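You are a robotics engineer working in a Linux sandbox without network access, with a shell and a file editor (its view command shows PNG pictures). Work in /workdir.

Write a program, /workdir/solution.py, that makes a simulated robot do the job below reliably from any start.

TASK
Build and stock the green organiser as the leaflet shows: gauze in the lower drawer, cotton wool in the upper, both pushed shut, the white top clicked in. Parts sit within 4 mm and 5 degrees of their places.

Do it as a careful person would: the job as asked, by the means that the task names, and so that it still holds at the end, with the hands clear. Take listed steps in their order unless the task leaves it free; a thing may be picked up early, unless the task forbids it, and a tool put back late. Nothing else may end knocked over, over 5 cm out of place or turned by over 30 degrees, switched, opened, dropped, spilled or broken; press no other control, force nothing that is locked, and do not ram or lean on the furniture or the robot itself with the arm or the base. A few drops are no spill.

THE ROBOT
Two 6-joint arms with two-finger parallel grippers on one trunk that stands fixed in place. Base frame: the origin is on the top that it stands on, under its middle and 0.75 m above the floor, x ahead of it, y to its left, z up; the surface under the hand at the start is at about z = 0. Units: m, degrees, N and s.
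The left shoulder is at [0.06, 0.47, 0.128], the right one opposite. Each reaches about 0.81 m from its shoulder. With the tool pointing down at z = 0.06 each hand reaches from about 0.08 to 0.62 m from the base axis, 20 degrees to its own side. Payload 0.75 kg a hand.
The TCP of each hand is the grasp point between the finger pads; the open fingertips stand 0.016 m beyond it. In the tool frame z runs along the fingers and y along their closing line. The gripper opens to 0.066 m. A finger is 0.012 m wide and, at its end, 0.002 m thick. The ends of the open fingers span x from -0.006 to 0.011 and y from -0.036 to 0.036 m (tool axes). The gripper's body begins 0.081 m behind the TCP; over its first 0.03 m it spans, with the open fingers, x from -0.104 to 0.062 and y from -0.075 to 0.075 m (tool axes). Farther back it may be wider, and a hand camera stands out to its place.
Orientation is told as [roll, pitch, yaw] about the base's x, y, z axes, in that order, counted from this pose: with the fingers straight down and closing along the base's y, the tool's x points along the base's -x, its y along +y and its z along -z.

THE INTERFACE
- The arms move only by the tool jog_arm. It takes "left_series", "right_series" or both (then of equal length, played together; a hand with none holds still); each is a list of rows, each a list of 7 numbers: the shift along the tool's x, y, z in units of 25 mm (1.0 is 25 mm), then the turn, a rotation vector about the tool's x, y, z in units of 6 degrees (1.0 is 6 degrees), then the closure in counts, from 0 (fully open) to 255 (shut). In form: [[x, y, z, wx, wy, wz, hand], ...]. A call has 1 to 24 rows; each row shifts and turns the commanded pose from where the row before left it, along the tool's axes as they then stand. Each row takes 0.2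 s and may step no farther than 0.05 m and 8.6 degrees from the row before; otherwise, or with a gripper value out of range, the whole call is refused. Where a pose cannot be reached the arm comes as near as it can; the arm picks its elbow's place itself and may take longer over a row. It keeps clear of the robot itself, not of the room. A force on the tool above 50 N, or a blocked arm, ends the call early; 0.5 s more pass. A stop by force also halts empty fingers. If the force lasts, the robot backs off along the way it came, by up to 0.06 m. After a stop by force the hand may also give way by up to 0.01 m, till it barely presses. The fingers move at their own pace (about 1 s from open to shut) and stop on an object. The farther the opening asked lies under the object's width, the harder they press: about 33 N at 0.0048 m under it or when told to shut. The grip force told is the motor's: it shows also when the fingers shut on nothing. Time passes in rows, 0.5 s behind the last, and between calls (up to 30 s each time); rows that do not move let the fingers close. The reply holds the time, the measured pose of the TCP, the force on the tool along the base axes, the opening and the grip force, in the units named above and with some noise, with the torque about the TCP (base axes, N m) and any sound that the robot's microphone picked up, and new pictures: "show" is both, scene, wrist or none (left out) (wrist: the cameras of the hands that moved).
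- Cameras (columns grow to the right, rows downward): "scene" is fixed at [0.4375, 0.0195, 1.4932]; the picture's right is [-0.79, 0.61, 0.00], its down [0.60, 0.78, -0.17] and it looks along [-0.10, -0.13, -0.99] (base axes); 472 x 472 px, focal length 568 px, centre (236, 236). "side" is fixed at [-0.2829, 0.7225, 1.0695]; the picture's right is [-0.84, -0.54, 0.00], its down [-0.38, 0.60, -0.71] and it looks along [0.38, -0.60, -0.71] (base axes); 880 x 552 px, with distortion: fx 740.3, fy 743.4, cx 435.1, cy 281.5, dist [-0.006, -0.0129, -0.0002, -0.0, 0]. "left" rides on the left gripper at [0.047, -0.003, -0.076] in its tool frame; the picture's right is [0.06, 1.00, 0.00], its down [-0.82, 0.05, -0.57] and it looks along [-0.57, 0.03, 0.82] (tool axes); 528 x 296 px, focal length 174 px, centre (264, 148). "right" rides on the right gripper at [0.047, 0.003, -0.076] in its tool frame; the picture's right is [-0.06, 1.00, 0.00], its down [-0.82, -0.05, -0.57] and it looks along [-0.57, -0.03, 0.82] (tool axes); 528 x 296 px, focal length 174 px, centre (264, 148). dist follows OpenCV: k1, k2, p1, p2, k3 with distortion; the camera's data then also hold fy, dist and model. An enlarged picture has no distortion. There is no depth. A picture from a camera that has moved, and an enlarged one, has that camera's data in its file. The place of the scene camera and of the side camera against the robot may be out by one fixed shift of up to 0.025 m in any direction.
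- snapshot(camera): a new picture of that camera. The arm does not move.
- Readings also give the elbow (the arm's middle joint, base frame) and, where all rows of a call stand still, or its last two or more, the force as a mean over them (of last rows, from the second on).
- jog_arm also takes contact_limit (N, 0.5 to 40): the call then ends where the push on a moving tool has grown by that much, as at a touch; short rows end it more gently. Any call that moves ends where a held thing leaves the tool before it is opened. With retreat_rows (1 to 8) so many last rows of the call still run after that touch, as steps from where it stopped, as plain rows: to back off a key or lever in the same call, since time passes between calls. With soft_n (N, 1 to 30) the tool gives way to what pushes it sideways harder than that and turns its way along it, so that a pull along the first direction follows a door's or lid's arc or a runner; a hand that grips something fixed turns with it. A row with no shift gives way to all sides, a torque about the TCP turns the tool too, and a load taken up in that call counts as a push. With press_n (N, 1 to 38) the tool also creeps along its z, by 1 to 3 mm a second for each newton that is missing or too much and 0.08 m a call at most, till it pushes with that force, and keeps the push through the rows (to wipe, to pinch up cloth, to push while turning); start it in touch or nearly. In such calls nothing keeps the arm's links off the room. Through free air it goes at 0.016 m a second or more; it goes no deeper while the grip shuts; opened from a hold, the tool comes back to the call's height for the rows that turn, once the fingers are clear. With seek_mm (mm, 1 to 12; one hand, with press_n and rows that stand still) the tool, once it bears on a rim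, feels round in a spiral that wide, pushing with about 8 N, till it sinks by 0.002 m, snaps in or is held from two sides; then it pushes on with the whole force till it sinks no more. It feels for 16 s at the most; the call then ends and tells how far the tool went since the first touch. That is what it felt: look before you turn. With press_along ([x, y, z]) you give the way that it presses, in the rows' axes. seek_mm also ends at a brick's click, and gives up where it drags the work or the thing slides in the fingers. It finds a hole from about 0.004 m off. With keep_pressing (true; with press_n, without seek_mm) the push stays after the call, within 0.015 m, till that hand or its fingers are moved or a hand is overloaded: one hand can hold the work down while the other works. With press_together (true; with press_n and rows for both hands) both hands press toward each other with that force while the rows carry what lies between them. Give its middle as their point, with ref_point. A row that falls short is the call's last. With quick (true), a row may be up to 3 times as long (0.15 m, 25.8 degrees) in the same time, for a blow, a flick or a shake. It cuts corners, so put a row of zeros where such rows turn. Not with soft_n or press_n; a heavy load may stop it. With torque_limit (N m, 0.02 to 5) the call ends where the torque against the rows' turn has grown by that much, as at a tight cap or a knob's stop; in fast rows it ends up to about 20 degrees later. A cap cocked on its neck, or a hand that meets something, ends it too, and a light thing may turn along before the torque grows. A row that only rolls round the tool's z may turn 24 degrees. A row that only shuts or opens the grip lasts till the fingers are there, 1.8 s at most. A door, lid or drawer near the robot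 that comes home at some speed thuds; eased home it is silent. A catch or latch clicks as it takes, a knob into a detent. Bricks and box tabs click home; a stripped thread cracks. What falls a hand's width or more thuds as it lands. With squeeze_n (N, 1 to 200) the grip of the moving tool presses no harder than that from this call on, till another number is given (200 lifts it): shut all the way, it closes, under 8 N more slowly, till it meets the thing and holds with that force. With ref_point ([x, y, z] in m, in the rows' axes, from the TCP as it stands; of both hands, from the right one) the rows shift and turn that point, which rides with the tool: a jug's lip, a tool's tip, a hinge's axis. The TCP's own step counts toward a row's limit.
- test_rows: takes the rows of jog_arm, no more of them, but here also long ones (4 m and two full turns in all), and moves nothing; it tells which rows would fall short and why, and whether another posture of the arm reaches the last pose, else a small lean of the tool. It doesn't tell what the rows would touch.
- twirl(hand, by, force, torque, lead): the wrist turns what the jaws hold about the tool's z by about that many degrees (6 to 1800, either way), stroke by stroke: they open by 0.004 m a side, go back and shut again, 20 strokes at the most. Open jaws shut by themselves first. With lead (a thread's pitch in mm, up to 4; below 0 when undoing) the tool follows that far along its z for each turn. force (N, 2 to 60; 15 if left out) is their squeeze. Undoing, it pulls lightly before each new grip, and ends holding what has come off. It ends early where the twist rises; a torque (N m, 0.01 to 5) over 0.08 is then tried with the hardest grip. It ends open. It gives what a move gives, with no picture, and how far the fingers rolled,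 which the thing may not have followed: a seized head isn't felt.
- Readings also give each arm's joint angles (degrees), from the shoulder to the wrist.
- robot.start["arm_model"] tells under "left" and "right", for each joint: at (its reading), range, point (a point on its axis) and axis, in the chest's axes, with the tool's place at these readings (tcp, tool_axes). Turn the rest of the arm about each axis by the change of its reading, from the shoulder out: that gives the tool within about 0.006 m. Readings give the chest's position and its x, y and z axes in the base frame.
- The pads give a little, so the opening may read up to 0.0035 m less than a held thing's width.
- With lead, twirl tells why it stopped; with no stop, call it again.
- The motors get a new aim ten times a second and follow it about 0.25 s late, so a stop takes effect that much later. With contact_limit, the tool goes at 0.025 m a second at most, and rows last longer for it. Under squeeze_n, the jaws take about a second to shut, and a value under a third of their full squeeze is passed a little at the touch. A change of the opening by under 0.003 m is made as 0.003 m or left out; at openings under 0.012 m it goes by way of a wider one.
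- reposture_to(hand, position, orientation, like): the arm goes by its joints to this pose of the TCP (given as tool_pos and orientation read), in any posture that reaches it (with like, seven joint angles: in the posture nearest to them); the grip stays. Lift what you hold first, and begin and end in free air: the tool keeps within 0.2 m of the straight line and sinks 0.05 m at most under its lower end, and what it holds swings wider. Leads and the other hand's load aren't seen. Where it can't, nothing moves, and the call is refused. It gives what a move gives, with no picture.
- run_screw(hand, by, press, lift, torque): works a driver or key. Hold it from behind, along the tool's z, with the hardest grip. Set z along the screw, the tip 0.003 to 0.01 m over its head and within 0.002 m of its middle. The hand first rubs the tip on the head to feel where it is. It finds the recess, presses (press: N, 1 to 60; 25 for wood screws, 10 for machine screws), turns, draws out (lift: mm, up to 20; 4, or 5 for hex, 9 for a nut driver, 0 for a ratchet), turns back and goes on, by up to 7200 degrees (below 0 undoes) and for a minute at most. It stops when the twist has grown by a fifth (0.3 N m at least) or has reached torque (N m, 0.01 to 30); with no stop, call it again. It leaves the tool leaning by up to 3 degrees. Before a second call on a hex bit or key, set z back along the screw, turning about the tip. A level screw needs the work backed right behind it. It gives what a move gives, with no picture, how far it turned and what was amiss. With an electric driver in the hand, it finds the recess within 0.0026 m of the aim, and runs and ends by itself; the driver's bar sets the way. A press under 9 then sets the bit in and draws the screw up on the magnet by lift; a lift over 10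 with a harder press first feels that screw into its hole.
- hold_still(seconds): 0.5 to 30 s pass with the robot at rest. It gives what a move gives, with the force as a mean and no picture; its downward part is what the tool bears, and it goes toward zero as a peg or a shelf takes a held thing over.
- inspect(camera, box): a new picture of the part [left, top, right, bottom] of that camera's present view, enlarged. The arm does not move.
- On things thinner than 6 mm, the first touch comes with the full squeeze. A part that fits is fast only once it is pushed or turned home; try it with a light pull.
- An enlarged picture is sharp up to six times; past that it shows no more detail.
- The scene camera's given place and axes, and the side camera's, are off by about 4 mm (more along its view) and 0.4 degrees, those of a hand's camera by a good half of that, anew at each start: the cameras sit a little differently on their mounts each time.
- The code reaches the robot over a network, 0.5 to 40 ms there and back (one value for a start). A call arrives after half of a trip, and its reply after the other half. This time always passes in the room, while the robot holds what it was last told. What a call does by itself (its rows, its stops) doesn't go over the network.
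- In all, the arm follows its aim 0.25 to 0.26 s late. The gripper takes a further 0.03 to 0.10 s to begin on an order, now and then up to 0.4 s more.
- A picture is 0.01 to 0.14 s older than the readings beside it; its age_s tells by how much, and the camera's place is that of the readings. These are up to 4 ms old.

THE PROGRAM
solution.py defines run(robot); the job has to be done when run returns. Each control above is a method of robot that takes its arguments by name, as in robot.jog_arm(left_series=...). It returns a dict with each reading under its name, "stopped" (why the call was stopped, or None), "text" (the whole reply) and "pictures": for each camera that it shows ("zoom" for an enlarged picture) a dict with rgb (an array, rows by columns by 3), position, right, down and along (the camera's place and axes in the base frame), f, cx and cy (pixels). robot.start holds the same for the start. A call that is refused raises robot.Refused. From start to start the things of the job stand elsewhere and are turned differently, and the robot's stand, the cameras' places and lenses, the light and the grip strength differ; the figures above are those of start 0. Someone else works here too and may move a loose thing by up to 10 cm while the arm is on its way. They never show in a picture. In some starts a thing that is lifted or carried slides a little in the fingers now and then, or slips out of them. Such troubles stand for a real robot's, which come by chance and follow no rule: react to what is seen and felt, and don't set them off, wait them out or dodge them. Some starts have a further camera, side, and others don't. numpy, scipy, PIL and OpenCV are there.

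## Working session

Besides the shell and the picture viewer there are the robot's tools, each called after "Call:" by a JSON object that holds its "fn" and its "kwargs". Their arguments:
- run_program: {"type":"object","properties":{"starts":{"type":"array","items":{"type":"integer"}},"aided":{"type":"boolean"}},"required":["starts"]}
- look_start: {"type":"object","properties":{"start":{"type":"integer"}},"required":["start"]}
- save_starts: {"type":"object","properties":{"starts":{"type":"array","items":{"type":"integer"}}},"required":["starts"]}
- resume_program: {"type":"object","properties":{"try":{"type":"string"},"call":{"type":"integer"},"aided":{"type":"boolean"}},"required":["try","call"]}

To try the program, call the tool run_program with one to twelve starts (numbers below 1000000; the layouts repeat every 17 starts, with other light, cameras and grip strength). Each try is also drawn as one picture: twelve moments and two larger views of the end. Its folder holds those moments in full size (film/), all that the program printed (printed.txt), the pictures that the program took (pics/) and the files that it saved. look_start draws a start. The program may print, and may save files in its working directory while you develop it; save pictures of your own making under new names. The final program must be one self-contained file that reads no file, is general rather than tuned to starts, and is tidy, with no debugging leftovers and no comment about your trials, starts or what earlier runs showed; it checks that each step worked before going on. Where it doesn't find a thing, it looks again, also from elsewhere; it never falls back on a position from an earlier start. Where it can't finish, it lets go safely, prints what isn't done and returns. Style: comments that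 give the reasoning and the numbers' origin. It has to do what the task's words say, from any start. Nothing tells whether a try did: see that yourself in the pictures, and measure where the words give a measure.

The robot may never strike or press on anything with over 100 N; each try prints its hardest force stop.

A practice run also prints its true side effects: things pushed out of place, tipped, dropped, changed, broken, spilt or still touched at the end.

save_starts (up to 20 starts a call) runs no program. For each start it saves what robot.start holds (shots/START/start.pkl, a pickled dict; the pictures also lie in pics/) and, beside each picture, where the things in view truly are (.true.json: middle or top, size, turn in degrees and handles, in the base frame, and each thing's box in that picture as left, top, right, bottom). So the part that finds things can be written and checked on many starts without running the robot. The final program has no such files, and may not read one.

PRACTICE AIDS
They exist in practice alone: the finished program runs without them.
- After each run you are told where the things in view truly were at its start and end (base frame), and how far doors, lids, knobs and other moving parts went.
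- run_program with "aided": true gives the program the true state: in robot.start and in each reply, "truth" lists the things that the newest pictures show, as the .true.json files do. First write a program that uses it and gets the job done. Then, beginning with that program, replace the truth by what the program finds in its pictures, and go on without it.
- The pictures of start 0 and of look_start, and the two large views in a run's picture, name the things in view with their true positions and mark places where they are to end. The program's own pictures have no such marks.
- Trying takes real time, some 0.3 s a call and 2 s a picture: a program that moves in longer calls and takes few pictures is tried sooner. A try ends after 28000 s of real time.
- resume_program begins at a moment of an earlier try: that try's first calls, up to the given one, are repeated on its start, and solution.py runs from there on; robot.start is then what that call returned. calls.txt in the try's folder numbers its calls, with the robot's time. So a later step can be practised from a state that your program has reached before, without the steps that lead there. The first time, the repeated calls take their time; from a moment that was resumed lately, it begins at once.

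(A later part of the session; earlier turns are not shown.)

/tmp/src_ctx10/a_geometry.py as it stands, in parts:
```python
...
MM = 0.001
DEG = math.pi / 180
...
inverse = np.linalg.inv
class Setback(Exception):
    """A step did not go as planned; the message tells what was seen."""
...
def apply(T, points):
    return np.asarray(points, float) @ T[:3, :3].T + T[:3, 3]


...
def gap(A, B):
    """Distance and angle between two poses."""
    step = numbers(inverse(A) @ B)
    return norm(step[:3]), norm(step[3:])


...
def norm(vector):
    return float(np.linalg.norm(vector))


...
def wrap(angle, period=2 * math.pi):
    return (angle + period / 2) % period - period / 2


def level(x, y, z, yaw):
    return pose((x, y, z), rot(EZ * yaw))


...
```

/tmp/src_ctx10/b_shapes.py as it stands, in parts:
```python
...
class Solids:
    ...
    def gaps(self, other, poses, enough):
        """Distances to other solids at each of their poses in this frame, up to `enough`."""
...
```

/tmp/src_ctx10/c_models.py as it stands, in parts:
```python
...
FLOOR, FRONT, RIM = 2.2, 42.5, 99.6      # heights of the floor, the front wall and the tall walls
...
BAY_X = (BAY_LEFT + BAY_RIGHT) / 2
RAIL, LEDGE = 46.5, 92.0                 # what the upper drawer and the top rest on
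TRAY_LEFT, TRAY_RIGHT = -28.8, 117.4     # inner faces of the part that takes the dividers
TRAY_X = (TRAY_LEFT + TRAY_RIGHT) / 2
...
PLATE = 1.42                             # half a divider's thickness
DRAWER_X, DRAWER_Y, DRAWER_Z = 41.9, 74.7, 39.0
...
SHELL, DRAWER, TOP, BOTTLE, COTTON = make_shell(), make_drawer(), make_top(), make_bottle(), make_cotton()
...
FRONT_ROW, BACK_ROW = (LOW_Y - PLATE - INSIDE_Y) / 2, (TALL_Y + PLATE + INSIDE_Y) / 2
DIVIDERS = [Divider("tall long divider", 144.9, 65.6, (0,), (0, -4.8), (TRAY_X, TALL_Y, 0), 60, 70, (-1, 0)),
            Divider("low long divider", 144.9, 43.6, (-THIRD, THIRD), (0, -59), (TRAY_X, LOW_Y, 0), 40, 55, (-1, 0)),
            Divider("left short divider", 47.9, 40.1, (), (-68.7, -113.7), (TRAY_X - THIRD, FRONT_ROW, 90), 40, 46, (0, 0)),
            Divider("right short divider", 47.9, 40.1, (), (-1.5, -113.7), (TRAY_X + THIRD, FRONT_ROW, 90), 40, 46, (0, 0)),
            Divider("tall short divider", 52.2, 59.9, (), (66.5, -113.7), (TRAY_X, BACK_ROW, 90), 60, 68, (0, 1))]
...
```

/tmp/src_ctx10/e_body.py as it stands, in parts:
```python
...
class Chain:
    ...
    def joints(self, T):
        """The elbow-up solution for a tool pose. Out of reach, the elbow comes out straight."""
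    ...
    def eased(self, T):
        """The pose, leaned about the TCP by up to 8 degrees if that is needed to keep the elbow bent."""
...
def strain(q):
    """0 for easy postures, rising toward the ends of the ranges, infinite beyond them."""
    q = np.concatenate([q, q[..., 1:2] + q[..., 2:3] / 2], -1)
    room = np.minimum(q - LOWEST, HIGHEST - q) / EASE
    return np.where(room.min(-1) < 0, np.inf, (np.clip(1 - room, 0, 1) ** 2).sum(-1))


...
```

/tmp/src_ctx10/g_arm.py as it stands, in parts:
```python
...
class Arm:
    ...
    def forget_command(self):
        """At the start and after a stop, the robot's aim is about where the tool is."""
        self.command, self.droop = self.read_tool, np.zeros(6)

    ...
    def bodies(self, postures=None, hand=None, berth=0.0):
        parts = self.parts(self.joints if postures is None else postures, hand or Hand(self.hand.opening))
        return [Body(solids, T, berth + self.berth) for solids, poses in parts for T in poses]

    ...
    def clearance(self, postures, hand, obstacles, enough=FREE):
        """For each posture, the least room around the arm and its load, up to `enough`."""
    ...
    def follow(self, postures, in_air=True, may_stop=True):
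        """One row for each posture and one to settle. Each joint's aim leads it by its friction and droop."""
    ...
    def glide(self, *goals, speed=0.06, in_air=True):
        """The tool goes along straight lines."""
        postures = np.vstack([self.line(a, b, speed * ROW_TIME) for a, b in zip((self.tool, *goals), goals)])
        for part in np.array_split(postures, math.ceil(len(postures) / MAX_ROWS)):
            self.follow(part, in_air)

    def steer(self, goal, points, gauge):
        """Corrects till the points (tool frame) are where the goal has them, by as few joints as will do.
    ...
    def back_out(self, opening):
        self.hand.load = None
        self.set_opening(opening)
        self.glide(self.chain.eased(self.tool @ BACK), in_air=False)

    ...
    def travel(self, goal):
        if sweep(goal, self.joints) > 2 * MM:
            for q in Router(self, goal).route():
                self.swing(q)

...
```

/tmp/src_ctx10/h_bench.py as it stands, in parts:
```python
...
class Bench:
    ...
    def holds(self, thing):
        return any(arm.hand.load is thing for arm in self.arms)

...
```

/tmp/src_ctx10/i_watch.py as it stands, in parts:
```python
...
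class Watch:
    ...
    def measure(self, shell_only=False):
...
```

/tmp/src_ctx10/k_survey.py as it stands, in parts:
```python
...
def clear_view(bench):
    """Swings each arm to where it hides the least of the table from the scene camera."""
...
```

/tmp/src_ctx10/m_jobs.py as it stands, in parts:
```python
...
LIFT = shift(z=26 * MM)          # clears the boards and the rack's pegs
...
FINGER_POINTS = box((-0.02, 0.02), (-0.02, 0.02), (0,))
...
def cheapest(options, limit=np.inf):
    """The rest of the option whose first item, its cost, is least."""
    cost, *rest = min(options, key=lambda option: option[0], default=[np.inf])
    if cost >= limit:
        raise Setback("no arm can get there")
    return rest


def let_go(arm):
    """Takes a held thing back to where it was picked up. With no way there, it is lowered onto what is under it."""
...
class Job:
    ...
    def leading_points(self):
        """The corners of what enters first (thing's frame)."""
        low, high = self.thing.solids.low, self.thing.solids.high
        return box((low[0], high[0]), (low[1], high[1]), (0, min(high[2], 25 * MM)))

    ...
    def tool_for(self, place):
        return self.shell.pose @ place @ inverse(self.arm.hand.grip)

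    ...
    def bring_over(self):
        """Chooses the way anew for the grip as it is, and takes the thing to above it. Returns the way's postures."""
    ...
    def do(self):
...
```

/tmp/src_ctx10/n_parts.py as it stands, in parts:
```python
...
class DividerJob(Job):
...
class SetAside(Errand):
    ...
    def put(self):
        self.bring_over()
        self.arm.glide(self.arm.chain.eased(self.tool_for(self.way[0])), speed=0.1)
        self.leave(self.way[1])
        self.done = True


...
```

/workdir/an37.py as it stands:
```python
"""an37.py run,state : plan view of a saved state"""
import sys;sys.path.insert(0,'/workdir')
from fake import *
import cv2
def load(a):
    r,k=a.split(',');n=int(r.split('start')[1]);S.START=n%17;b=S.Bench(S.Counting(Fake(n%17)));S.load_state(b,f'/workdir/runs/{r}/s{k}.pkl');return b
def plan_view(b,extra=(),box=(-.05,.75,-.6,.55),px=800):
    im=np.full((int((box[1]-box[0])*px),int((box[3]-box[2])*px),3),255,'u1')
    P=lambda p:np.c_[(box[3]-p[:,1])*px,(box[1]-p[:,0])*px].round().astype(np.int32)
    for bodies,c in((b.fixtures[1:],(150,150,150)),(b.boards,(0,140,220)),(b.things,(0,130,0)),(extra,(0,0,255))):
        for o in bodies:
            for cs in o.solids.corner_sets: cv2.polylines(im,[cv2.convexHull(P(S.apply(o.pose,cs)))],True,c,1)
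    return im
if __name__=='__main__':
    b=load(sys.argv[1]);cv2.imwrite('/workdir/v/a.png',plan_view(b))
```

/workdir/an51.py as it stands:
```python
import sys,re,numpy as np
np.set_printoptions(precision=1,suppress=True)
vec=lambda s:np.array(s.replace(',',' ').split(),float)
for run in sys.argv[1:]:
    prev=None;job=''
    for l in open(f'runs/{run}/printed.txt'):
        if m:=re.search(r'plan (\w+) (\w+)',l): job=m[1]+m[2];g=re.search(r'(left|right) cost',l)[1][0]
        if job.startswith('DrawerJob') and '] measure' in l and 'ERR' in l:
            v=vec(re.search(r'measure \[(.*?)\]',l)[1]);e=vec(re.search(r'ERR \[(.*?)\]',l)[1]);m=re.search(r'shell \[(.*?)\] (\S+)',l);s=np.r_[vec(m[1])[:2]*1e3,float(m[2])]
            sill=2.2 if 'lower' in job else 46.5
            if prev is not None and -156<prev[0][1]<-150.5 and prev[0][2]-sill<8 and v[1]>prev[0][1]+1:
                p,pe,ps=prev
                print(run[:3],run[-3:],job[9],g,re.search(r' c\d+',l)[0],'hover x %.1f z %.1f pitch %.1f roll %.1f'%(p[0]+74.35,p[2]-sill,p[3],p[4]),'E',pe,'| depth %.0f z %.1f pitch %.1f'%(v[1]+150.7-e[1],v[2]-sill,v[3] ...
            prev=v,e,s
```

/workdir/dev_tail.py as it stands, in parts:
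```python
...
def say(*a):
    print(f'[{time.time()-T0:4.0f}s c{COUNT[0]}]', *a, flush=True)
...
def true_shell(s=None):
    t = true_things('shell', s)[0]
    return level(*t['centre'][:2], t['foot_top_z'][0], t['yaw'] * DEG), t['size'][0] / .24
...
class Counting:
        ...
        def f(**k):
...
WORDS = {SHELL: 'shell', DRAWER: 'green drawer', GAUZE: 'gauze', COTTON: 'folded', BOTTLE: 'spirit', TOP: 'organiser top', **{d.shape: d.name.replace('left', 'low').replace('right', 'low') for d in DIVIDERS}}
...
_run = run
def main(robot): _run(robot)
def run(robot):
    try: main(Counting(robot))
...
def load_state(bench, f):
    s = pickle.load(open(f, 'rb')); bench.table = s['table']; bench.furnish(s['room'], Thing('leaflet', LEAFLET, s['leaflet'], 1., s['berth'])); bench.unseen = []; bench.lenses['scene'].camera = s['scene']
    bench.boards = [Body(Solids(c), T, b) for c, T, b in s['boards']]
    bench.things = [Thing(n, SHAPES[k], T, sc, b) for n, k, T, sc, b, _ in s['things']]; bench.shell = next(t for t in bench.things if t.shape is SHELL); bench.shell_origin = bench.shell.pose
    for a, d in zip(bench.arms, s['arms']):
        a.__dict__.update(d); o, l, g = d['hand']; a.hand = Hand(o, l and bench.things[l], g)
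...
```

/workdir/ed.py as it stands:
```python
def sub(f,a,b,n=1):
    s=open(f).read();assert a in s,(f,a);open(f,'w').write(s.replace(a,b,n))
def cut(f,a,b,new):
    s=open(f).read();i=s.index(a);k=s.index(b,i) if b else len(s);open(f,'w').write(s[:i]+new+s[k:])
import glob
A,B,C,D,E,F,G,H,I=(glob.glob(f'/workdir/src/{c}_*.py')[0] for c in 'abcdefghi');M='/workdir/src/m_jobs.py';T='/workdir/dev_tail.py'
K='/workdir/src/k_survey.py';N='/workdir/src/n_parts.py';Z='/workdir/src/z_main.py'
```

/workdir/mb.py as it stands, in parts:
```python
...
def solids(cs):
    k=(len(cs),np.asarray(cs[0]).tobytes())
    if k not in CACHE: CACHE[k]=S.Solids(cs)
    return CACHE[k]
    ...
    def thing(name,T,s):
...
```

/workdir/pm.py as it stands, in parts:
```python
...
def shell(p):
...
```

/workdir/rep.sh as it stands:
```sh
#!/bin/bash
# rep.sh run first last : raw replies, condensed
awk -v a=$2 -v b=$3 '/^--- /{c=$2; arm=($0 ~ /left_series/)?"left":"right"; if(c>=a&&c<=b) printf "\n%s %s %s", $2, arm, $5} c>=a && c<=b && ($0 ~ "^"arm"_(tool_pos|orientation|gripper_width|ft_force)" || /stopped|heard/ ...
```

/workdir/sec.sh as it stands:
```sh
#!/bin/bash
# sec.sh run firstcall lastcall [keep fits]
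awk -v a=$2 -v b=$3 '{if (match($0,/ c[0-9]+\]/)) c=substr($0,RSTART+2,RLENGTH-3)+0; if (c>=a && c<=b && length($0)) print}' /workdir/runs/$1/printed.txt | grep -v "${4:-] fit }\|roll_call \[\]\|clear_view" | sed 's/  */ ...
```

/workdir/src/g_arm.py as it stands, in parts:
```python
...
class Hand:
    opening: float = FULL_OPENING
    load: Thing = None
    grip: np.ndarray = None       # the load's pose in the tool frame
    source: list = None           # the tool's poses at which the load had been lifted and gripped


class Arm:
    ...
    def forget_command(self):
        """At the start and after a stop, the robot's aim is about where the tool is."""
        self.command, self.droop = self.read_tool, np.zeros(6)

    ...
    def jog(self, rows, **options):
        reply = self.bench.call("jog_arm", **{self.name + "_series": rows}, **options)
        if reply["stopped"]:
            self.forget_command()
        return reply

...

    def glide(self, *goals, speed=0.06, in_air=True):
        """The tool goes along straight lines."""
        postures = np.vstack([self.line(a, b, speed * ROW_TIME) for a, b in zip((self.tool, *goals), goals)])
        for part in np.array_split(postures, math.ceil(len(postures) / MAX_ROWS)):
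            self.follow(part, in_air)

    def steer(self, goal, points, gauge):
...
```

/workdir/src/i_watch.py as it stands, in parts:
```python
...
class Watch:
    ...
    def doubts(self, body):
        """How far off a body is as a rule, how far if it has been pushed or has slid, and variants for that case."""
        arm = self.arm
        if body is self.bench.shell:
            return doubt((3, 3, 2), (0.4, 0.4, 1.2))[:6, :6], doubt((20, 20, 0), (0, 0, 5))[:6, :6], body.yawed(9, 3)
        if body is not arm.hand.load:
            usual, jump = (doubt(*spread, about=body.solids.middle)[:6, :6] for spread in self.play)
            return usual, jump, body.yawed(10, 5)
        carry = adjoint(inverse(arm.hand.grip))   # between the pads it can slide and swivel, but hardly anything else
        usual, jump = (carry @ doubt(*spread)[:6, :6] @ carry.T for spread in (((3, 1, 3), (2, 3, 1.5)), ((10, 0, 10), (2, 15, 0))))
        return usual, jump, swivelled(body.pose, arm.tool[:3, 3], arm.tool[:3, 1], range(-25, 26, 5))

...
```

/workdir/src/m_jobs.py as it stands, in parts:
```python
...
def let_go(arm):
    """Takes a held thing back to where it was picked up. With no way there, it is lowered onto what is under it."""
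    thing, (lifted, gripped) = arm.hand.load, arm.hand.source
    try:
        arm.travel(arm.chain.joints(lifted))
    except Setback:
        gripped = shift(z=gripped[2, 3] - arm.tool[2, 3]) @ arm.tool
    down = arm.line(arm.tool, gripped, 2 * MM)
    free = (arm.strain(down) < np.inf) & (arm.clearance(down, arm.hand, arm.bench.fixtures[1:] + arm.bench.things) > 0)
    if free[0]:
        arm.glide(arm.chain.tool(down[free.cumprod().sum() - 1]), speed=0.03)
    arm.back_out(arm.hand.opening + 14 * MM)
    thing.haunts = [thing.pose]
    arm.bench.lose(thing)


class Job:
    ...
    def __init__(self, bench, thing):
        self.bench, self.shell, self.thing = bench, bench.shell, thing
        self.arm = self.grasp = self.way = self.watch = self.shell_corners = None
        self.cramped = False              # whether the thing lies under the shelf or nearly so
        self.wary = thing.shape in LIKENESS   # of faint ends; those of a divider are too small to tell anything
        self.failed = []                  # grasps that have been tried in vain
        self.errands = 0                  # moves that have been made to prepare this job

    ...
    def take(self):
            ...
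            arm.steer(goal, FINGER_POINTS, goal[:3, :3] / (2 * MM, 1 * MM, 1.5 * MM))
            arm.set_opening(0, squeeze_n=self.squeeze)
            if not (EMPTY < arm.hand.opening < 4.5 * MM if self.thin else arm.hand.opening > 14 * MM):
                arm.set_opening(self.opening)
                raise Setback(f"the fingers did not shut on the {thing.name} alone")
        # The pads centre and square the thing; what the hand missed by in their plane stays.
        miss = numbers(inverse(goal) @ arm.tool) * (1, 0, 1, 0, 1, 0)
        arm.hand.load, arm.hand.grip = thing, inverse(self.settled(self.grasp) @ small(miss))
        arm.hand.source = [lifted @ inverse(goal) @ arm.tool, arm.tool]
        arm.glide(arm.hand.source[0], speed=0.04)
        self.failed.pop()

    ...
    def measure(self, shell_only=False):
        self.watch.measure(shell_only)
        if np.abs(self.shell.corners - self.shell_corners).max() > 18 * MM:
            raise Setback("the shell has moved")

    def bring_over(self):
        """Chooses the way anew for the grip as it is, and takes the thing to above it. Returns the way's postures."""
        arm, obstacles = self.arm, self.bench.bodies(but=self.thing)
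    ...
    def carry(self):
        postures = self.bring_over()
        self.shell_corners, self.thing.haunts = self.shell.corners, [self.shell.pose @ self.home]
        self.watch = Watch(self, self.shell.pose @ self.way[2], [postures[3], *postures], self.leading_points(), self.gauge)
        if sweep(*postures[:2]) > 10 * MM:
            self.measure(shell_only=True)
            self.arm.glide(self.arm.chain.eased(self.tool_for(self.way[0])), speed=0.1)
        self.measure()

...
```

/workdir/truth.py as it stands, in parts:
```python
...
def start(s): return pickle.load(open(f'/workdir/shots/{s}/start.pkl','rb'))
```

```bash
cd /workdir && cat > an57.py <<'EOF'
from an37 import *
import pickle,glob,os
for r in sorted(sum([glob.glob(f'/workdir/runs/{p}_start*') for p in sys.argv[1:]], [])):
    ss=sorted(glob.glob(r+'/s[0-9]*.pkl'))
    if not ss: continue
    out=[]
    for s in (ss[0],ss[-1]):
        b=load(os.path.basename(r)+','+os.path.basename(s)[1:-4]); sh=b.shell
        out.append([round(f.solids.gaps(sh.solids,(S.inverse(f.pose)@sh.pose)[None],0.2)[0]*1e3) for f in (b.fixtures[2],b.fixtures[6])])
    print(os.path.basename(r),int(r.split('start')[1])%17,out)
EOF
python3 an57.py 025 026 027; tail -5 runs/027_start167/calls.txt; ./rep.sh 027_start167 419 427
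```

```text
025_start105 3 [[57, 102], [58, 100]]
025_start106 4 [[86, 155], [84, 151]]
025_start108 6 [[66, 126], [67, 133]]
025_start112 10 [[96, 142], [80, 117]]
025_start113 11 [[73, 119], [60, 101]]
025_start114 12 [[57, 114], [0, 50]]
025_start115 13 [[59, 125], [58, 124]]
025_start116 14 [[92, 149], [87, 141]]
025_start134 15 [[89, 138], [88, 136]]
026_start108 6 [[65, 129], [62, 126]]
026_start114 12 [[102, 137], [84, 116]]
026_start116 14 [[92, 156], [87, 152]]
026_start121 2 [[65, 123], [56, 111]]
026_start136 0 [[51, 101], [51, 102]]
026_start137 1 [[60, 129], [50, 111]]
026_start141 5 [[55, 115], [45, 103]]
026_start143 7 [[62, 88], [61, 90]]
026_start144 8 [[83, 121], [80, 122]]
026_start145 9 [[85, 126], [92, 135]]
027_start155 2 [[67, 124], [74, 131]]
027_start156 3 [[59, 101], [57, 99]]
027_start157 4 [[89, 151], [80, 141]]
027_start159 6 [[67, 120], [67, 119]]
027_start163 10 [[98, 142], [95, 137]]
027_start164 11 [[72, 121], [70, 117]]
027_start166 13 [[58, 126], [40, 109]]
027_start167 14 [[88, 152], [8, 77]]
027_start168 15 [[87, 138], [118, 167]]
027_start169 16 [[72, 118], [66, 116]]
423 674.5 s jog_arm
424 675.9 s jog_arm
425 677.8 s jog_arm
426 681.3 s jog_arm
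427 684.9 s jog_arm

419 right 14)] | [0.3708, -0.3152, 0.197] | [10.5, 8.2, -43.8] | [9.8, 3.8, 1.8] | 0.0017
420 right 14)] | [0.21, -0.3776, 0.1428] | [-2.3, 21.6, -105.1] | [6.4, -0.3, 2.7] | 0.0017
421 right 8)] | [0.1972, -0.4843, 0.0964] | [2.8, -2.0, -108.1] | [7.1, 0.5, 0.3] | 0.0017
422 right 6)] | [0.199, -0.4835, 0.0808] | [4.2, -2.1, -108.2] | [-7.3, 4.9, 20.7] | 0.0017
423 right 1)] | [0.1972, -0.4863, 0.0768] | [3.6, -2.9, -107.8] | [-0.4, 0.5, 5.6] | 0.0158
424 right 4)] | [0.2005, -0.4802, 0.1135] | [5.1, -2.1, -106.9] | [2.8, 0.3, -6.1] | 0.0158
425 left 6)] | [0.4412, -0.0497, 0.2434] | [-35.8, 71.7, 54.6] | [1.8, -1.7, -6.6] | 0.0659
426 left 15)] | [0.4792, 0.1605, 0.2024] | [-41.6, 24.1, 12.7] | [6.5, -3.8, -3.3] | 0.0659
427 left 15)] | [0.4398, 0.4247, 0.2054] | [-17.2, 20.4, -12.9] | [11.8, 0.1, -1.6] | 0.0659
```

```bash
cd /workdir && sed -n '150,$p' dev_tail.py; ls e*.py | tr '\n' ' '; cat mk.sh; for f in $(ls -t e*.py | grep -v '^ed' | head -2); do echo "## $f"; cat $f; done
```

```text
    bench.things = [Thing(n, SHAPES[k], T, sc, b) for n, k, T, sc, b, _ in s['things']]; bench.shell = next(t for t in bench.things if t.shape is SHELL); bench.shell_origin = bench.shell.pose
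    for a, d in zip(bench.arms, s['arms']):
        a.__dict__.update(d); o, l, g = d['hand']; a.hand = Hand(o, l and bench.things[l], g)
def _saving(cls, name):
    f = getattr(cls, name)
    def g(self, *a, **k): save_state(self.bench); return f(self, *a, **k)
    setattr(cls, name, g)
for _n in ('plan', 'bring_over', 'reach_for'): _saving(Job, _n)
e.py ed.py exp_lib.py #!/bin/bash
cd /workdir; 
cat src/[a-z]_*.py dev_truth.py dev_tail.py ${1:-e.py} > solution.py; python3 -c "import solution"
## e.py
## exp_lib.py
import pickle, time
JOINTS=[0,1,3,4,5,6]
class Kin:
    def __init__(s,m):
        s.q0=np.radians(m['at'])[JOINTS];s.P=np.array(m['point'])[JOINTS]+[0,0,0.128];s.A=unit(np.array(m['axis'])[JOINTS])
        U,_,V=np.linalg.svd(np.array(m['tool_axes']).T);s.T0=pose(np.array(m['tcp'])+[0,0,0.128],U@V)
    def fk(s,q):
        T=np.eye(4);A=[];P=[]
        for i in range(6):
            A.append(T[:3,:3]@s.A[i]);P.append(apply(T,s.P[i]))
            R=rot(s.A[i]*(q[i]-s.q0[i]));T=T@pose(s.P[i]-R@s.P[i],R)
        T=T@s.T0;A=np.array(A);P=np.array(P)
        return T,np.vstack([np.cross(A,T[:3,3]-P).T,A.T])
    def ik(s,G,q):
        q=q.copy()
        for i in range(60):
            T,J=s.fk(q);e=np.r_[G[:3,3]-T[:3,3],rotvec(G[:3,:3]@T[:3,:3].T)]
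            d=np.linalg.solve(J.T@J+1e-6*np.eye(6),J.T@e);q+=d*min(1,0.3/(np.abs(d).max()+1e-12))
            if np.abs(e).max()<1e-7:break
        return q
LOG=[]
class A:
    def __init__(s,robot,n):
        s.robot=robot;s.n=n;s.k=Kin(robot.start['arm_model'][n]);s.r=robot.start;s.cmd=s.read();s.g=0
    def read(s):
        r,p,y=np.radians(s.r[s.n+'_orientation'])
        return pose(s.r[s.n+'_tool_pos'],rot(EZ*y)@rot(EY*p)@rot(EX*r))@DOWN
    def go(s,G,step=0.03,ang=7,**k):
        d,a=gap(s.cmd,G);n=max(1,int(np.ceil(max(d/step,a/DEG/ang))))
        P=[between(s.cmd,G,(i+1)/n) for i in range(n)]
        for i in range(0,n,24):
            rows=[]
            for T in P[i:i+24]:
                v=numbers(inverse(s.cmd)@T);rows.append([*map(float,v[:3]/0.025),*map(float,v[3:]/DEG/6),s.g]);s.cmd=T
            s.r=s.robot.jog_arm(**{s.n+'_series':rows},**k)
            LOG.append(dict(kind='move',arm=s.n,cmd=s.cmd.copy(),r={a:b for a,b in s.r.items() if a!='text'}))
            if s.r['stopped']: print('STOP',s.r['stopped']);s.cmd=s.read();break
        return s.r
    def look(s,name,zoom=(),cam=None):
        cam=cam or s.n
        r=s.robot.snapshot(camera=cam);ps=[r['pictures'][cam]]
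        for b in zoom: ps.append(s.robot.inspect(camera=cam,box=list(b))['pictures']['zoom'])
        LOG.append(dict(kind='look',name=name,arm=s.n,cam=cam,cmd=s.cmd.copy(),pics=ps,r={a:b for a,b in s.r.items() if a not in('text','pictures')},truth=r.get('truth')))
        for i,p in enumerate(ps): cv2.imwrite(f'{name}_{i}.png',p['rgb'][:,:,::-1])
def proj(p,X):
    d=np.asarray(X)-p['position'];z=d@p['along']
    return np.array([p['cx']+p['f']*(d@p['right'])/z,p['cy']+p['f']*(d@p['down'])/z]),z
def fixed(robot,cam,X,size,name,arm=None):
    p=robot.start['pictures'][cam]
    uv,d=proj(p,X);h=size/2*p['f']/d
    H,W=p['rgb'].shape[:2];uv=np.clip(uv,h,[W-h,H-h])
    r=robot.inspect(camera=cam,box=[int(uv[0]-h),int(uv[1]-h),int(uv[0]+h),int(uv[1]+h)])
    p=r['pictures']['zoom'];cv2.imwrite(name+'.png',p['rgb'][:,:,::-1])
    LOG.append(dict(kind='look',name=name,cam=cam,pics=[p],truth=r.get('truth'),r=arm and {a:b for a,b in arm.r.items() if a not in('text','pictures')}))
def P(x,y,z,yaw=0,pitch=0,roll=0):
    return pose((x,y,z),rot(EZ*yaw*DEG)@rot(EY*pitch*DEG)@rot(EX*roll*DEG))@DOWN
def done():
    pickle.dump(LOG,open('log.pkl','wb'));print('\n'*3000)

def run(robot):
    try: main(robot)
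    except Exception:
        import traceback;traceback.print_exc()
    done()
```

```bash
cd /workdir && PYTHONPATH=. python3 - <<'EOF'
from ed import *
sub(G,'''        """At the start and after a stop, the robot's aim is about where the tool is."""''','''        """At the start, after a stop and after rows that fell short, the robot's aim is about where the tool is."""''')
sub(G,'''        if reply["stopped"]:
            self.forget_command()''','''        if reply["stopped"] or "out of reach" in reply["text"]:
            self.forget_command()''')
sub(G,'''    source: list = None           # the tool's poses at which the load had been lifted and gripped''','''    source: np.ndarray = None     # the load's poses just above where it was taken, and there''')
sub(I,'range(-25, 26, 5))','range(-55, 56, 5))')
sub(M,'''    thing, (lifted, gripped) = arm.hand.load, arm.hand.source
    try:
        arm.travel(arm.chain.joints(lifted))
''','''    thing, (lifted, gripped) = arm.hand.load, arm.hand.source @ inverse(arm.hand.grip)
    try:
        q = arm.chain.joints(lifted)
        arm.travel(*cheapest([(arm.strain(q), q)]))
''')
sub(M,'''        arm.hand.source = [lifted @ inverse(goal) @ arm.tool, arm.tool]
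        arm.glide(arm.hand.source[0], speed=0.04)
''','''        lifted = lifted @ inverse(goal) @ arm.tool
        arm.hand.source = [lifted, arm.tool] @ arm.hand.grip
        arm.glide(lifted, speed=0.04)
''')
sub(M,'''        self.arm = self.grasp = self.way = self.watch = self.shell_corners = None
''','''        self.arm = self.grasp = self.way = self.watch = None
        self.shell_corners = self.grip = None   # as they were when the way was chosen
''')
sub(M,'''            raise Setback("the shell has moved")
''','''            raise Setback("the shell has moved")
        if self.bench.holds(self.thing) and gap(self.grip, self.arm.hand.grip)[1] > 15 * DEG:
            raise Setback("it has swivelled in the fingers")
''')
sub(M,'''        postures = self.bring_over()
        self.shell_corners, self.thing.haunts = self.shell.corners, [self.shell.pose @ self.home]
''','''        arm, postures = self.arm, self.bring_over()
        self.shell_corners, self.grip, self.thing.haunts = self.shell.corners, arm.hand.grip, [self.shell.pose @ self.home]
''')
sub(M,'''            self.arm.glide(self.arm.chain.eased(self.tool_for(self.way[0])), speed=0.1)
        self.measure()
''','''            arm.glide(arm.chain.eased(self.tool_for(self.way[0])), speed=0.1)
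        self.measure()
        arm.steer(arm.chain.eased(self.tool_for(self.way[0])), apply(arm.hand.grip, self.leading_points()), np.eye(3) / (6 * MM))
''')
EOF
cat > e167.py <<'EOF'
def main(robot):
    b = Bench(robot); load_state(b, '/workdir/runs/027_start167/s344.pkl')
    arm = b.arms[1]; arm.forget_command(); thing = arm.hand.load
    s = pickle.load(open('/workdir/runs/027_start167/s301.pkl', 'rb'))
    T = [t[2] for t in s['things'] if t[0] == thing.name][0]
    arm.hand.source = np.array([LIFT @ T, T])
    job = DividerJob(b, thing, DIVIDERS[4]); job.arm, job.grasp = arm, inverse(arm.hand.grip)
    try: job.do()
    except Setback as e: print(e)
    if arm.hand.load: let_go(arm)
    clear_view(b)
EOF
./mk.sh e167.py
```

```text
(no output)
```

Call:
{"fn": "resume_program", "kwargs": {"try": "027_start167", "call": 344, "aided": true}}

```text
start 167: the program ran to its end; ended at 569 s after 0 calls; force stops 0; side effects: tidy wall back is still touched; picture: runs/028_start167/film.png
truly, at the start (base frame, m): green organiser shell middle [0.381, -0.144, 0.053], turned -92.0 degrees; tall long divider middle [0.336, -0.455, 0.043], turned -103.0 degrees; low long divider middle [0.281, -0.442, 0.032], turned -103.0 degrees; tall short divider middle [0.208, -0.497, 0.04], turned -103.0 degrees; low short divider middle [0.242, -0.358, 0.03], turned -103.0 degrees; low short divider middle [0.226, -0.427, 0.03], turned -103.0 degrees; surgical spirit bottle middle [0.224, -0.243, 0.058], turned 149.0 degrees; green drawer middle [0.314, 0.217, 0.03], turned -92.0 degrees; green drawer middle [0.187, 0.062, 0.028], turned -54.0 degrees; gauze pack middle [0.541, 0.093, 0.02], turned 133.0 degrees; folded cotton wool middle [0.522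, 0.219, 0.022], turned 89.0 degrees; organiser top middle [0.425, -0.45, 0.017], turned -30.0 degrees; binder clip middle [0.276, -0.567, 0.399], turned -12.0 degrees; binder clip jaw middle [0.274, -0.574, 0.407], turned to -0.0 degrees (shut 0.0, open 40.0); white plastic pouch middle [0.355, 0.361, 0.006]; divider board middle [0.342, -0.456, 0.011], turned -103.0 degrees
truly, at the end (base frame, m): green organiser shell middle [0.402, -0.15, 0.053], turned -85.0 degrees; tall long divider middle [0.426, -0.195, 0.037], turned 95.0 degrees; low long divider middle [0.381, -0.199, 0.026], turned 95.0 degrees; tall short divider middle [0.441, -0.191, 0.113], turned -2.0 degrees; low short divider middle [0.352, -0.175, 0.024], turned -175.0 degrees; low short divider middle [0.357, -0.226, 0.024], turned 5.0 degrees; surgical spirit bottle middle [0.224, -0.243, 0.058], turned 149.0 degrees; green drawer middle [0.314, 0.217, 0.03], turned -92.0 degrees; green drawer middle [0.187, 0.062, 0.028], turned -54.0 degrees; gauze pack middle [0.541, 0.093, 0.02], turned 133.0 degrees; folded cotton wool middle [0.522, 0.219, 0.022], turned 89.0 degrees; organiser top middle [0.422, -0.449, 0.017], turned -29.0 degrees; drawer board middle [0.388, 0.152, 0.005], turned -92.0 degrees; organiser leaflet middle [0.657, -0.362, 0.134], turned -90.0 degrees; divider board middle [0.339, -0.458, 0.011], turned -102.0 degrees; desk organiser middle [0.709, 0.016, 0.054], turned -92.0 degrees
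truly, parts that move: binder clip jaw turns from 0 (shut) to 40 (open) degrees: -0 at the start, -0 to -0 on the way, -0 at the end; upper organiser drawer slides from 0 (shut) to 127 (open) mm: 0 at the start, 0 to 0 on the way, 0 at the end; lower organiser drawer slides from 0 (shut) to 127 (open) mm: 1.5 at the start, 1.5 to 1.5 on the way, 1.5 at the end
```

```bash
cd /workdir && grep -v '^$' runs/028_start167/printed.txt | cut -c1-400 | head
```

```text
[ 437s c0] CRASH KeyError('left') [('run', 2587), ('main', 2627), ('__init__', 1251), ('__init__', 948)]
[ 437s c0] end
```

```bash
cd /workdir && cat >> dev_tail.py <<'EOF'
def resumed(robot, f):
    robot.start = dict(robot.start, pictures={c: robot.robot.snapshot(camera=c)['pictures'][c] for c in ('scene', 'left', 'right')})
    b = Bench(robot); load_state(b, f); return b
EOF
sed -i "s#b = Bench(robot); load_state(b, #b = resumed(robot, #" e167.py && ./mk.sh e167.py
```

```text
(no output)
```

Call:
{"fn": "resume_program", "kwargs": {"try": "027_start167", "call": 344, "aided": true}}

```text
start 167: the program ran to its end; ended at 678 s after 75 calls; force stops 1, the hardest at 51 N; side effects: none; picture: runs/029_start167/film.png
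truly, at the start (base frame, m): green organiser shell middle [0.381, -0.144, 0.053], turned -92.0 degrees; tall long divider middle [0.336, -0.455, 0.043], turned -103.0 degrees; low long divider middle [0.281, -0.442, 0.032], turned -103.0 degrees; tall short divider middle [0.208, -0.497, 0.04], turned -103.0 degrees; low short divider middle [0.242, -0.358, 0.03], turned -103.0 degrees; low short divider middle [0.226, -0.427, 0.03], turned -103.0 degrees; surgical spirit bottle middle [0.224, -0.243, 0.058], turned 149.0 degrees; green drawer middle [0.314, 0.217, 0.03], turned -92.0 degrees; green drawer middle [0.187, 0.062, 0.028], turned -54.0 degrees; gauze pack middle [0.541, 0.093, 0.02], turned 133.0 degrees; folded cotton wool middle [0.522, 0.219, 0.022], turned 89.0 degrees; organiser top middle [0.425, -0.45, 0.017], turned -30.0 degrees; binder clip middle [0.276, -0.567, 0.399], turned -12.0 degrees; binder clip jaw middle [0.274, -0.574, 0.407], turned to -0.0 degrees (shut 0.0, open 40.0); white plastic pouch middle [0.355, 0.361, 0.006]; divider board middle [0.342, -0.456, 0.011], turned -103.0 degrees
truly, at the end (base frame, m): green organiser shell middle [0.405, -0.151, 0.053], turned -84.0 degrees; tall long divider middle [0.429, -0.195, 0.037], turned 96.0 degrees; low long divider middle [0.385, -0.2, 0.026], turned 96.0 degrees; tall short divider middle [0.459, -0.193, 0.035], turned -174.0 degrees; low short divider middle [0.355, -0.177, 0.024], turned -174.0 degrees; low short divider middle [0.361, -0.228, 0.024], turned 6.0 degrees; surgical spirit bottle middle [0.224, -0.243, 0.058], turned 149.0 degrees; green drawer middle [0.314, 0.217, 0.03], turned -92.0 degrees; green drawer middle [0.187, 0.062, 0.028], turned -54.0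 degrees; gauze pack middle [0.541, 0.093, 0.02], turned 133.0 degrees; folded cotton wool middle [0.522, 0.219, 0.022], turned 89.0 degrees; organiser top middle [0.422, -0.449, 0.017], turned -29.0 degrees; makeup brush middle [0.571, -0.568, 0.405], turned -2.0 degrees; white plastic pouch middle [0.355, 0.361, 0.006]; oil dropper bottle middle [0.473, -0.656, 0.43], turned 178.0 degrees; oil dropper bottle middle [0.403, -0.654, 0.43], turned -174.0 degrees
truly, parts that move: binder clip jaw turns from 0 (shut) to 40 (open) degrees: -0 at the start, -0 to -0 on the way, -0 at the end; upper organiser drawer slides from 0 (shut) to 127 (open) mm: 0 at the start, 0 to 0 on the way, 0 at the end
```

```bash
cd /workdir && W=190 ./sec.sh 029_start167 0 80 | grep -v '^$' | head -40
```

```text
[13s c5] __init__ [-154.2 33.99 218.14]
[21s c9] measure [41.67 69.98 137.79 34.91 -31.27 85.87] ERR [0.56 0.38 0.03] yaw 0.3 tilt 43 z [0.127, 0.211] shell [0.402, -0.15, 0.053] -85.0
tall short divider: it has swivelled in the fingers
[46s c16] STOPPED stopped in row 6 (right hand): the force on the tool passed its limit at 51 N (the readings are from after the stop); the commanded pose is now the measured one
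tall short divider: the right arm was stopped in row 6 (right hand): the force on the tool passed its limit at 51 N (the readings are from after the stop); the commanded pose is now the meas
tall short divider: no arm can get there
[70s c29] examine tall short divider True at [21.24 -49.81 6.57] err [4. -5. 1.]
[71s c29] plan DividerJob tall short divider right cost [2.12] at [-1.63 0. 59.65] z [-0.41 0. -0.91] x [0.91 0. -0.41] end [44.3 46.86 2.2 ]
[83s c38] take ('width', 0.0017, 33.0) 12.0s
[98s c41] __init__ [-153.86 33.69 218.44]
[105s c45] measure [50.2 42.36 116.23 0.01 -0.07 -90.52] ERR [-0.06 0.25 0.5 ] yaw -0.5 shell [0.402, -0.15, 0.053] -85.0
[111s c52] measure [45.54 45.41 70.48 -0.17 0.02 -89.74] ERR [-0.17 0.08 0.15] yaw -0.7 shell [0.402, -0.15, 0.053] -85.0
[123s c60] measure [44.37 46.65 50.48 0.18 0.34 -90.61] ERR [-0.47 -0.19 0. ] yaw 0.4 shell [0.403, -0.15, 0.053] -84.0
[133s c67] measure [45.09 48.94 2.6 0.7 -0.55 -90.42] ERR [-0.2 2.36 -0.61] yaw -0.4 shell [0.405, -0.151, 0.053] -84.0
[133s c67] do DONE DividerJob tall short divider [1.04 2.21 0.49] 132.2s
[143s c72] end
```

```bash
cd /workdir && ./rep.sh 029_start167 1 28; cat > an58.py <<'EOF'
"""an58.py RUN,state first last : clearance along moves"""
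from an37 import *
import pickle
np.set_printoptions(precision=1,suppress=True,linewidth=200)
b=load(sys.argv[1])
M=pickle.load(open('/workdir/runs/%s/moves.pkl'%sys.argv[1].split(',')[0],'rb'))
for m in M:
    if int(sys.argv[2])<=m['call']<=int(sys.argv[3]):
        a=[x for x in b.arms if x.name==m['arm']][0]
        Q=np.vstack([m['q0'],m['path'],m['q1']])
        obs=b.bodies()
        c=np.array([a.clearance(Q,a.hand,[o],0.05) for o in obs])*1e3
        print(m['call'],a.name,'q1',m['q1']/S.DEG,'miss',(m['path'][-1]-m['q1'])/S.DEG,'droop',m['droop']/S.DEG)
        for o,x in zip(obs,c):
            if x.min()<20: print('    ',getattr(o,'name','fix%d'%(b.fixtures.index(o) if o in b.fixtures else -1)),x.round())
EOF
ls runs/029_start167/s*.pkl
```

```text
1 right 1.0)] | [0.4249, -0.1922, 0.1375] | [0.9, -4.8, -6.9] | [8.8, 7.3, -1.1] | 0.0017
3 right 6)] | [0.4239, -0.1925, 0.2222] | [1.1, -5.1, -6.5] | [1.3, 0.6, -5.6] | 0.0017
4 right 5)] | [0.4424, -0.1954, 0.2222] | [3.7, -4.5, 1.9] | [-9.8, -7.2, -3.7] | 0.0017
5 right 4)] | [0.4431, -0.1944, 0.1942] | [4.0, -3.9, 1.8] | [0.5, 1.3, 5.0] | 0.0017
10 right 1.0)] | [0.4431, -0.1944, 0.1942] | [4.0, -3.9, 1.8] | [0.5, 0.8, 4.2] | 0.0017
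12 right 14)] | [0.3525, -0.2743, 0.1518] | [14.2, 21.0, -40.7] | [10.2, 3.4, 0.5] | 0.0017
13 right 14)] | [0.2528, -0.3216, 0.1003] | [-6.2, 41.6, -104.4] | [8.1, -0.3, -0.8] | 0.0017
14 right 8)] | [0.2151, -0.4519, 0.097] | [2.7, 38.4, -96.9] | [7.2, -3.5, -1.2] | 0.0017
15 right 5)] | [0.212, -0.5, 0.0939] | [-1.7, 39.2, -108.6] | [-1.3, 3.2, -2.4] | 0.0017
16 right 6)] | [0.215, -0.4978, 0.0828] | [-1.9, 39.7, -109.5] | [0.3, -1.2, -7.0] | 0.0017 | in row 6 (right hand): the force on the tool passed its 
17 right 4)] | [0.2141, -0.5017, 0.0967] | [-0.5, 39.0, -108.0] | [2.3, 0.3, -6.9] | 0.0017
18 right 1.0)] | [0.2141, -0.5017, 0.0967] | [-0.5, 39.0, -108.0] | [2.2, -1.0, -6.6] | 0.0017
20 right 4)] | [0.2146, -0.5016, 0.0971] | [-0.1, 38.4, -108.2] | [4.0, -6.5, -1.2] | 0.0017
21 right 1)] | [0.2147, -0.5015, 0.0973] | [0.2, 38.2, -107.8] | [0.7, -3.2, 1.9] | 0.0158
22 right 4)] | [0.2095, -0.5226, 0.1273] | [1.0, 38.2, -107.4] | [1.8, -0.5, -6.7] | 0.0158
23 right 1.0)] | [0.2095, -0.5226, 0.1273] | [1.0, 38.2, -107.4] | [2.2, -0.8, -7.2] | 0.0158
25 right 5)] | [0.1672, -0.4939, 0.1461] | [2.3, 38.2, -106.2] | [4.5, -5.3, 0.2] | 0.0158
26 right 23)] | [0.1518, -0.5361, 0.1743] | [10.6, -20.9, -1.2] | [0.6, -0.5, -3.3] | 0.0158
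27 right 4)] | [0.1728, -0.5146, 0.1615] | [12.7, -21.3, -1.8] | [0.5, -4.6, 3.7] | 0.0158
28 right 1)] | [0.1733, -0.5142, 0.1617] | [12.6, -21.4, -1.7] | [-0.5, -3.8, 4.5] | 0.0659

runs/029_start167/s002.pkl
runs/029_start167/s011.pkl
runs/029_start167/s019.pkl
runs/029_start167/s029.pkl
runs/029_start167/s038.pkl
```

```bash
cd /workdir && PYTHONPATH=. python3 - <<'EOF'
from ed import *
sub(G,'''    def glide(self, *goals, speed=0.06, in_air=True):''','''    def glide(self, *goals, speed=0.06, **options):''')
sub(G,'''            self.follow(part, in_air)
''','''            self.follow(part, **options)
''')
sub(M,'''        arm.travel(*cheapest([(arm.strain(q), q)]))
''','''        arm.travel(*cheapest([(arm.strain(q), q)]))
        arm.steer(lifted, FINGER_POINTS, np.eye(3) / MM)
''')
sub(M,'''speed=0.03)
    arm.back_out(arm.hand.opening + 14 * MM)''','''speed=0.02, in_air=False, may_stop=False)
    arm.back_out(arm.hand.opening + 14 * MM)''')
EOF
./mk.sh && python3 an51.py $(ls runs | grep ^027) 2>&1 | tail -25 | cut -c1-200; python3 an52.py $(ls runs | grep ^027) 2>&1 | tail -22 | cut -c1-200
```

```text
027 155 l r  c351 hover x 0.1 z 3.2 pitch 0.4 roll -0.3 E [-0.3  0.7 -0.7] | depth 12 z -0.5 pitch 0.3 E [ 0.1  1.1 -0.4] shell [0. 0. 0.]
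027 155 u l  c452 hover x 0.1 z 3.4 pitch 0.0 roll 0.3 E [ 0.   0.7 -1.3] | depth 10 z 0.6 pitch 0.2 E [-1.   0.8 -1.1] shell [0. 0. 0.]
027 156 l r  c335 hover x 0.6 z 2.6 pitch 0.1 roll -0.2 E [-0.5 -0.8 -0.5] | depth 12 z 0.1 pitch 0.4 E [ 0.3 -0.1 -0.3] shell [1. 0. 0.]
027 156 u l  c456 hover x 0.0 z 4.2 pitch -0.0 roll 0.1 E [-1.  -2.2 -0.4] | depth 14 z -0.5 pitch -0.0 E [-0.9 -2.  -0.7] shell [0. 0. 0.]
027 157 l r  c325 hover x -1.1 z 4.4 pitch -0.1 roll -0.0 E [ 0.4  0.3 -1.3] | depth 10 z -0.1 pitch 0.5 E [ 2.8 -2.8 -0.9] shell [1. 0. 0.]
027 157 l r  c335 hover x 2.3 z 1.3 pitch -0.3 roll 0.1 E [ 2.1 -1.1 -1.4] | depth -1 z 3.1 pitch 1.0 E [ 2.  -1.4 -0.8] shell [0. 0. 0.]
027 157 l r  c341 hover x -0.7 z 3.1 pitch 1.0 roll 0.6 E [ 2.  -1.4 -0.8] | depth 11 z -0.2 pitch 0.4 E [ 0.5 -1.5 -1.1] shell [ 2.  1. -1.]
027 157 u l  c454 hover x -2.1 z 2.8 pitch 0.0 roll 0.2 E [-2.4  1.  -0.7] | depth 5 z -0.4 pitch 0.2 E [-3.1  1.8 -0.9] shell [ 3. -2.  0.]
027 157 u l  c464 hover x -4.2 z 0.6 pitch 0.8 roll 0.4 E [-3.4  1.8 -0.9] | depth -3 z 1.1 pitch 1.9 E [-3.6  1.5 -0.5] shell [0. 0. 0.]
027 157 u l  c470 hover x -1.1 z 1.1 pitch 1.9 roll -0.4 E [-3.6  1.5 -0.5] | depth 8 z 0.2 pitch 0.1 E [-2.5  1.5 -0.3] shell [ 2. -2.  1.]
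027 159 l l  c475 hover x -0.1 z 3.6 pitch 0.1 roll -0.3 E [-2.8  1.5 -1.9] | depth 10 z -0.4 pitch 0.1 E [-2.9  1.6 -1.4] shell [0. 0. 0.]
027 159 u r  c589 hover x 0.3 z 4.9 pitch 0.1 roll 0.1 E [-1.3 -0.2 -0.5] | depth 11 z 0.5 pitch -0.3 E [-1.1  0.3 -1.2] shell [0. 0. 0.]
027 163 l r  c369 hover x -0.3 z 4.9 pitch -0.1 roll 0.2 E [-0.2 -0.5 -0.9] | depth 12 z 0.1 pitch -0.0 E [ 0.2 -0.8 -0.8] shell [0. 0. 0.]
027 163 u l  c474 hover x -0.6 z 4.4 pitch 0.1 roll 0.2 E [-2.5 -1.4 -1.4] | depth 11 z 0.1 pitch 0.2 E [-2.  -0.3 -0.8] shell [1. 0. 0.]
027 164 l l  c389 hover x 0.4 z 2.5 pitch 0.9 roll 0.2 E [-2.8  1.6 -1.8] | depth 10 z -1.1 pitch 0.5 E [-3.4  2.3 -1.8] shell [1. 0. 0.]
027 164 u l  c493 hover x -1.5 z 3.4 pitch -0.0 roll 0.3 E [-2.9 -0.4 -0.6] | depth 11 z 0.5 pitch 0.0 E [-2.8 -0.3 -0.8] shell [0. 0. 0.]
027 166 l l  c397 hover x -0.4 z 3.5 pitch 0.4 roll 0.4 E [-1.7  1.8 -1.2] | depth 5 z -0.3 pitch 0.7 E [-0.9  2.2 -1.3] shell [ 6. -2.  0.]
027 166 l l  c432 hover x 1.2 z 3.0 pitch 0.3 roll -0.0 E [ 0.6  0.1 -0.7] | depth 7 z 0.5 pitch 0.3 E [-1.7  1.5 -1.4] shell [ 2. -1. -1.]
027 166 u l  c535 hover x -1.0 z 2.9 pitch 0.2 roll 0.2 E [-0.5 -0.1 -0.6] | depth 11 z -0.0 pitch 0.1 E [-1.1 -1.1 -0.7] shell [0. 0. 0.]
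027 168 l r  c363 hover x 1.0 z 4.6 pitch 0.3 roll -0.1 E [ 2.9  0.1 -1.8] | depth 8 z 1.5 pitch 0.3 E [ 2.5 -0.4 -1.2] shell [ 2.  1. -1.]
027 168 l r  c380 hover x -0.5 z 5.0 pitch 0.4 roll 0.1 E [ 3.2 -0.2 -2.3] | depth 8 z 0.7 pitch -0.4 E [ 0.2  0.8 -2. ] shell [ 1.  1. -1.]
027 168 u l  c529 hover x -0.8 z 3.6 pitch 0.0 roll 0.3 E [ 1.2  0.8 -1.5] | depth 10 z 0.2 pitch 0.3 E [ 0.9  1.1 -1.2] shell [0. 0. 0.]
027 169 l l  c366 hover x 0.2 z 4.3 pitch 0.1 roll 0.2 E [-2.1  1.9 -1.3] | depth 9 z 0.3 pitch 0.1 E [-2.8  2.5 -1.9] shell [0. 0. 0.]
027 169 u l  c482 hover x -0.7 z 4.0 pitch 0.3 roll -0.2 E [-1.1  0.9 -1.2] | depth 11 z 0.3 pitch 0.1 E [-1.4  1.1 -1.4] shell [0. 0. 0.]
27 159 held [1.2 2.2 4.5] 3 steered [ 1.9 -0.   0.3] down [ 0.2 -0.5  2.2] open [0.8 0.6 5.4] true end [0.5 0.6] Eheld [-0.5 -0.8] Eend [-0.7 -1. ]
27 163 held [0.4 0.7 5.2] 1 steered [0.6 0.2 4.6] down [0.4 0.1 4.2] open [1.  0.3 4.3] true end [0.7 0.1] Eheld [-1.2  0.7] Eend [-1.2  0.5]
27 166 held [0.1 0.9 5.6] 0 steered [0.1 0.9 5.6] down [0.  0.1 4.1] open [0.3 0.7 4.6] true end [-0.1 -0.5] Eheld [0.2 0.3] Eend [0.3 0.6]
27 168 held [ 0.7 -0.8  5.7] 0 steered [ 0.7 -0.8  5.7] down [-0.3 -0.2  5.1] open [-0.1 -0.3  4. ] true end [ 1.9 -1.5] Eheld [-1.1  0.6] Eend [-1.8  1.3]
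```

```bash
cd /workdir && PYTHONPATH=. python3 - <<'EOF'
from ed import *
sub(T,'''def main(robot): _run(robot)
''','''def verdict(robot):
    if not robot.start.get('truth'): return
    ts = robot.robot.snapshot(camera='scene')['truth']; s = [t for t in ts if 'shell' in t['name']][0]; sc = true_shell()[1]
    W = level(*s['centre'][:2], s['foot_top_z'][0], s['yaw'] * DEG)
    homes = [(WORDS[d.shape], (*d.seat[:2], FLOOR)) for d in DIVIDERS] + [('green drawer', (BAY_X, -76 + DRAWER_Y + DRAWER.middle[1] / MM, z)) for z in (FLOOR, RAIL)]
    homes += [('gauze', (BAY_X, -1.3, FLOOR + 1.8)), ('folded', (BAY_X, -1.3, RAIL + 1.8)), ('spirit', ((TRAY_X + PLATE + TRAY_RIGHT) / 2, BACK_ROW, FLOOR)), ('organiser top', (BAY_X, 0, LEDGE))]
    out = []
    for w, h in homes:
        c = [(apply(inverse(W), (*t['centre'][:2], t['foot_top_z'][0])) * 1e3 - np.array(h) * sc, t) for t in ts if w in t['name']]
        if not c: out.append(w + ' ?'); continue
        e, t = min(c, key=lambda x: norm(x[0]))
        out.append(f"{''.join(x[0] for x in w.split()) if ' ' in w else w[:3]}({','.join('%.0f' % v for v in e.round() + 0)}{'' if w == 'spirit' else ';%.0f' % wrap(t['yaw'] - s['yaw'], 90)}{' T%s' % t['tilt'] if t['tilt'] > 2 else ''})")
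    say('VERDICT', *out)
def main(robot): _run(robot); verdict(robot)
''')
EOF
cat ev.sh; ./mk.sh
```

```text
#!/bin/bash
# events of runs (ALL=1: with DONE lines)
for r in "$@"; do echo "== $r"; grep . /workdir/runs/$r/printed.txt | grep -v '^ ' | grep -v '] fit \|adjust\|] measure\|__init__\|] hover\|roll_call \[\]\|clear_view\|] take\|] plan [A-Za-z]*Job\|] unpack\|examine .* True\|reach_for' | grep -v "${ALL:-do DONE [A-Za-z]*Job}" | sed 's/  */ /g; s/\[ /[/g; s/array//g; s/do DONE [A-Za-z]*Job//; s/ \[(.*//; s/ at \[.* z \[.*//' | uniq | cut -c1-${W:-130}; done
```

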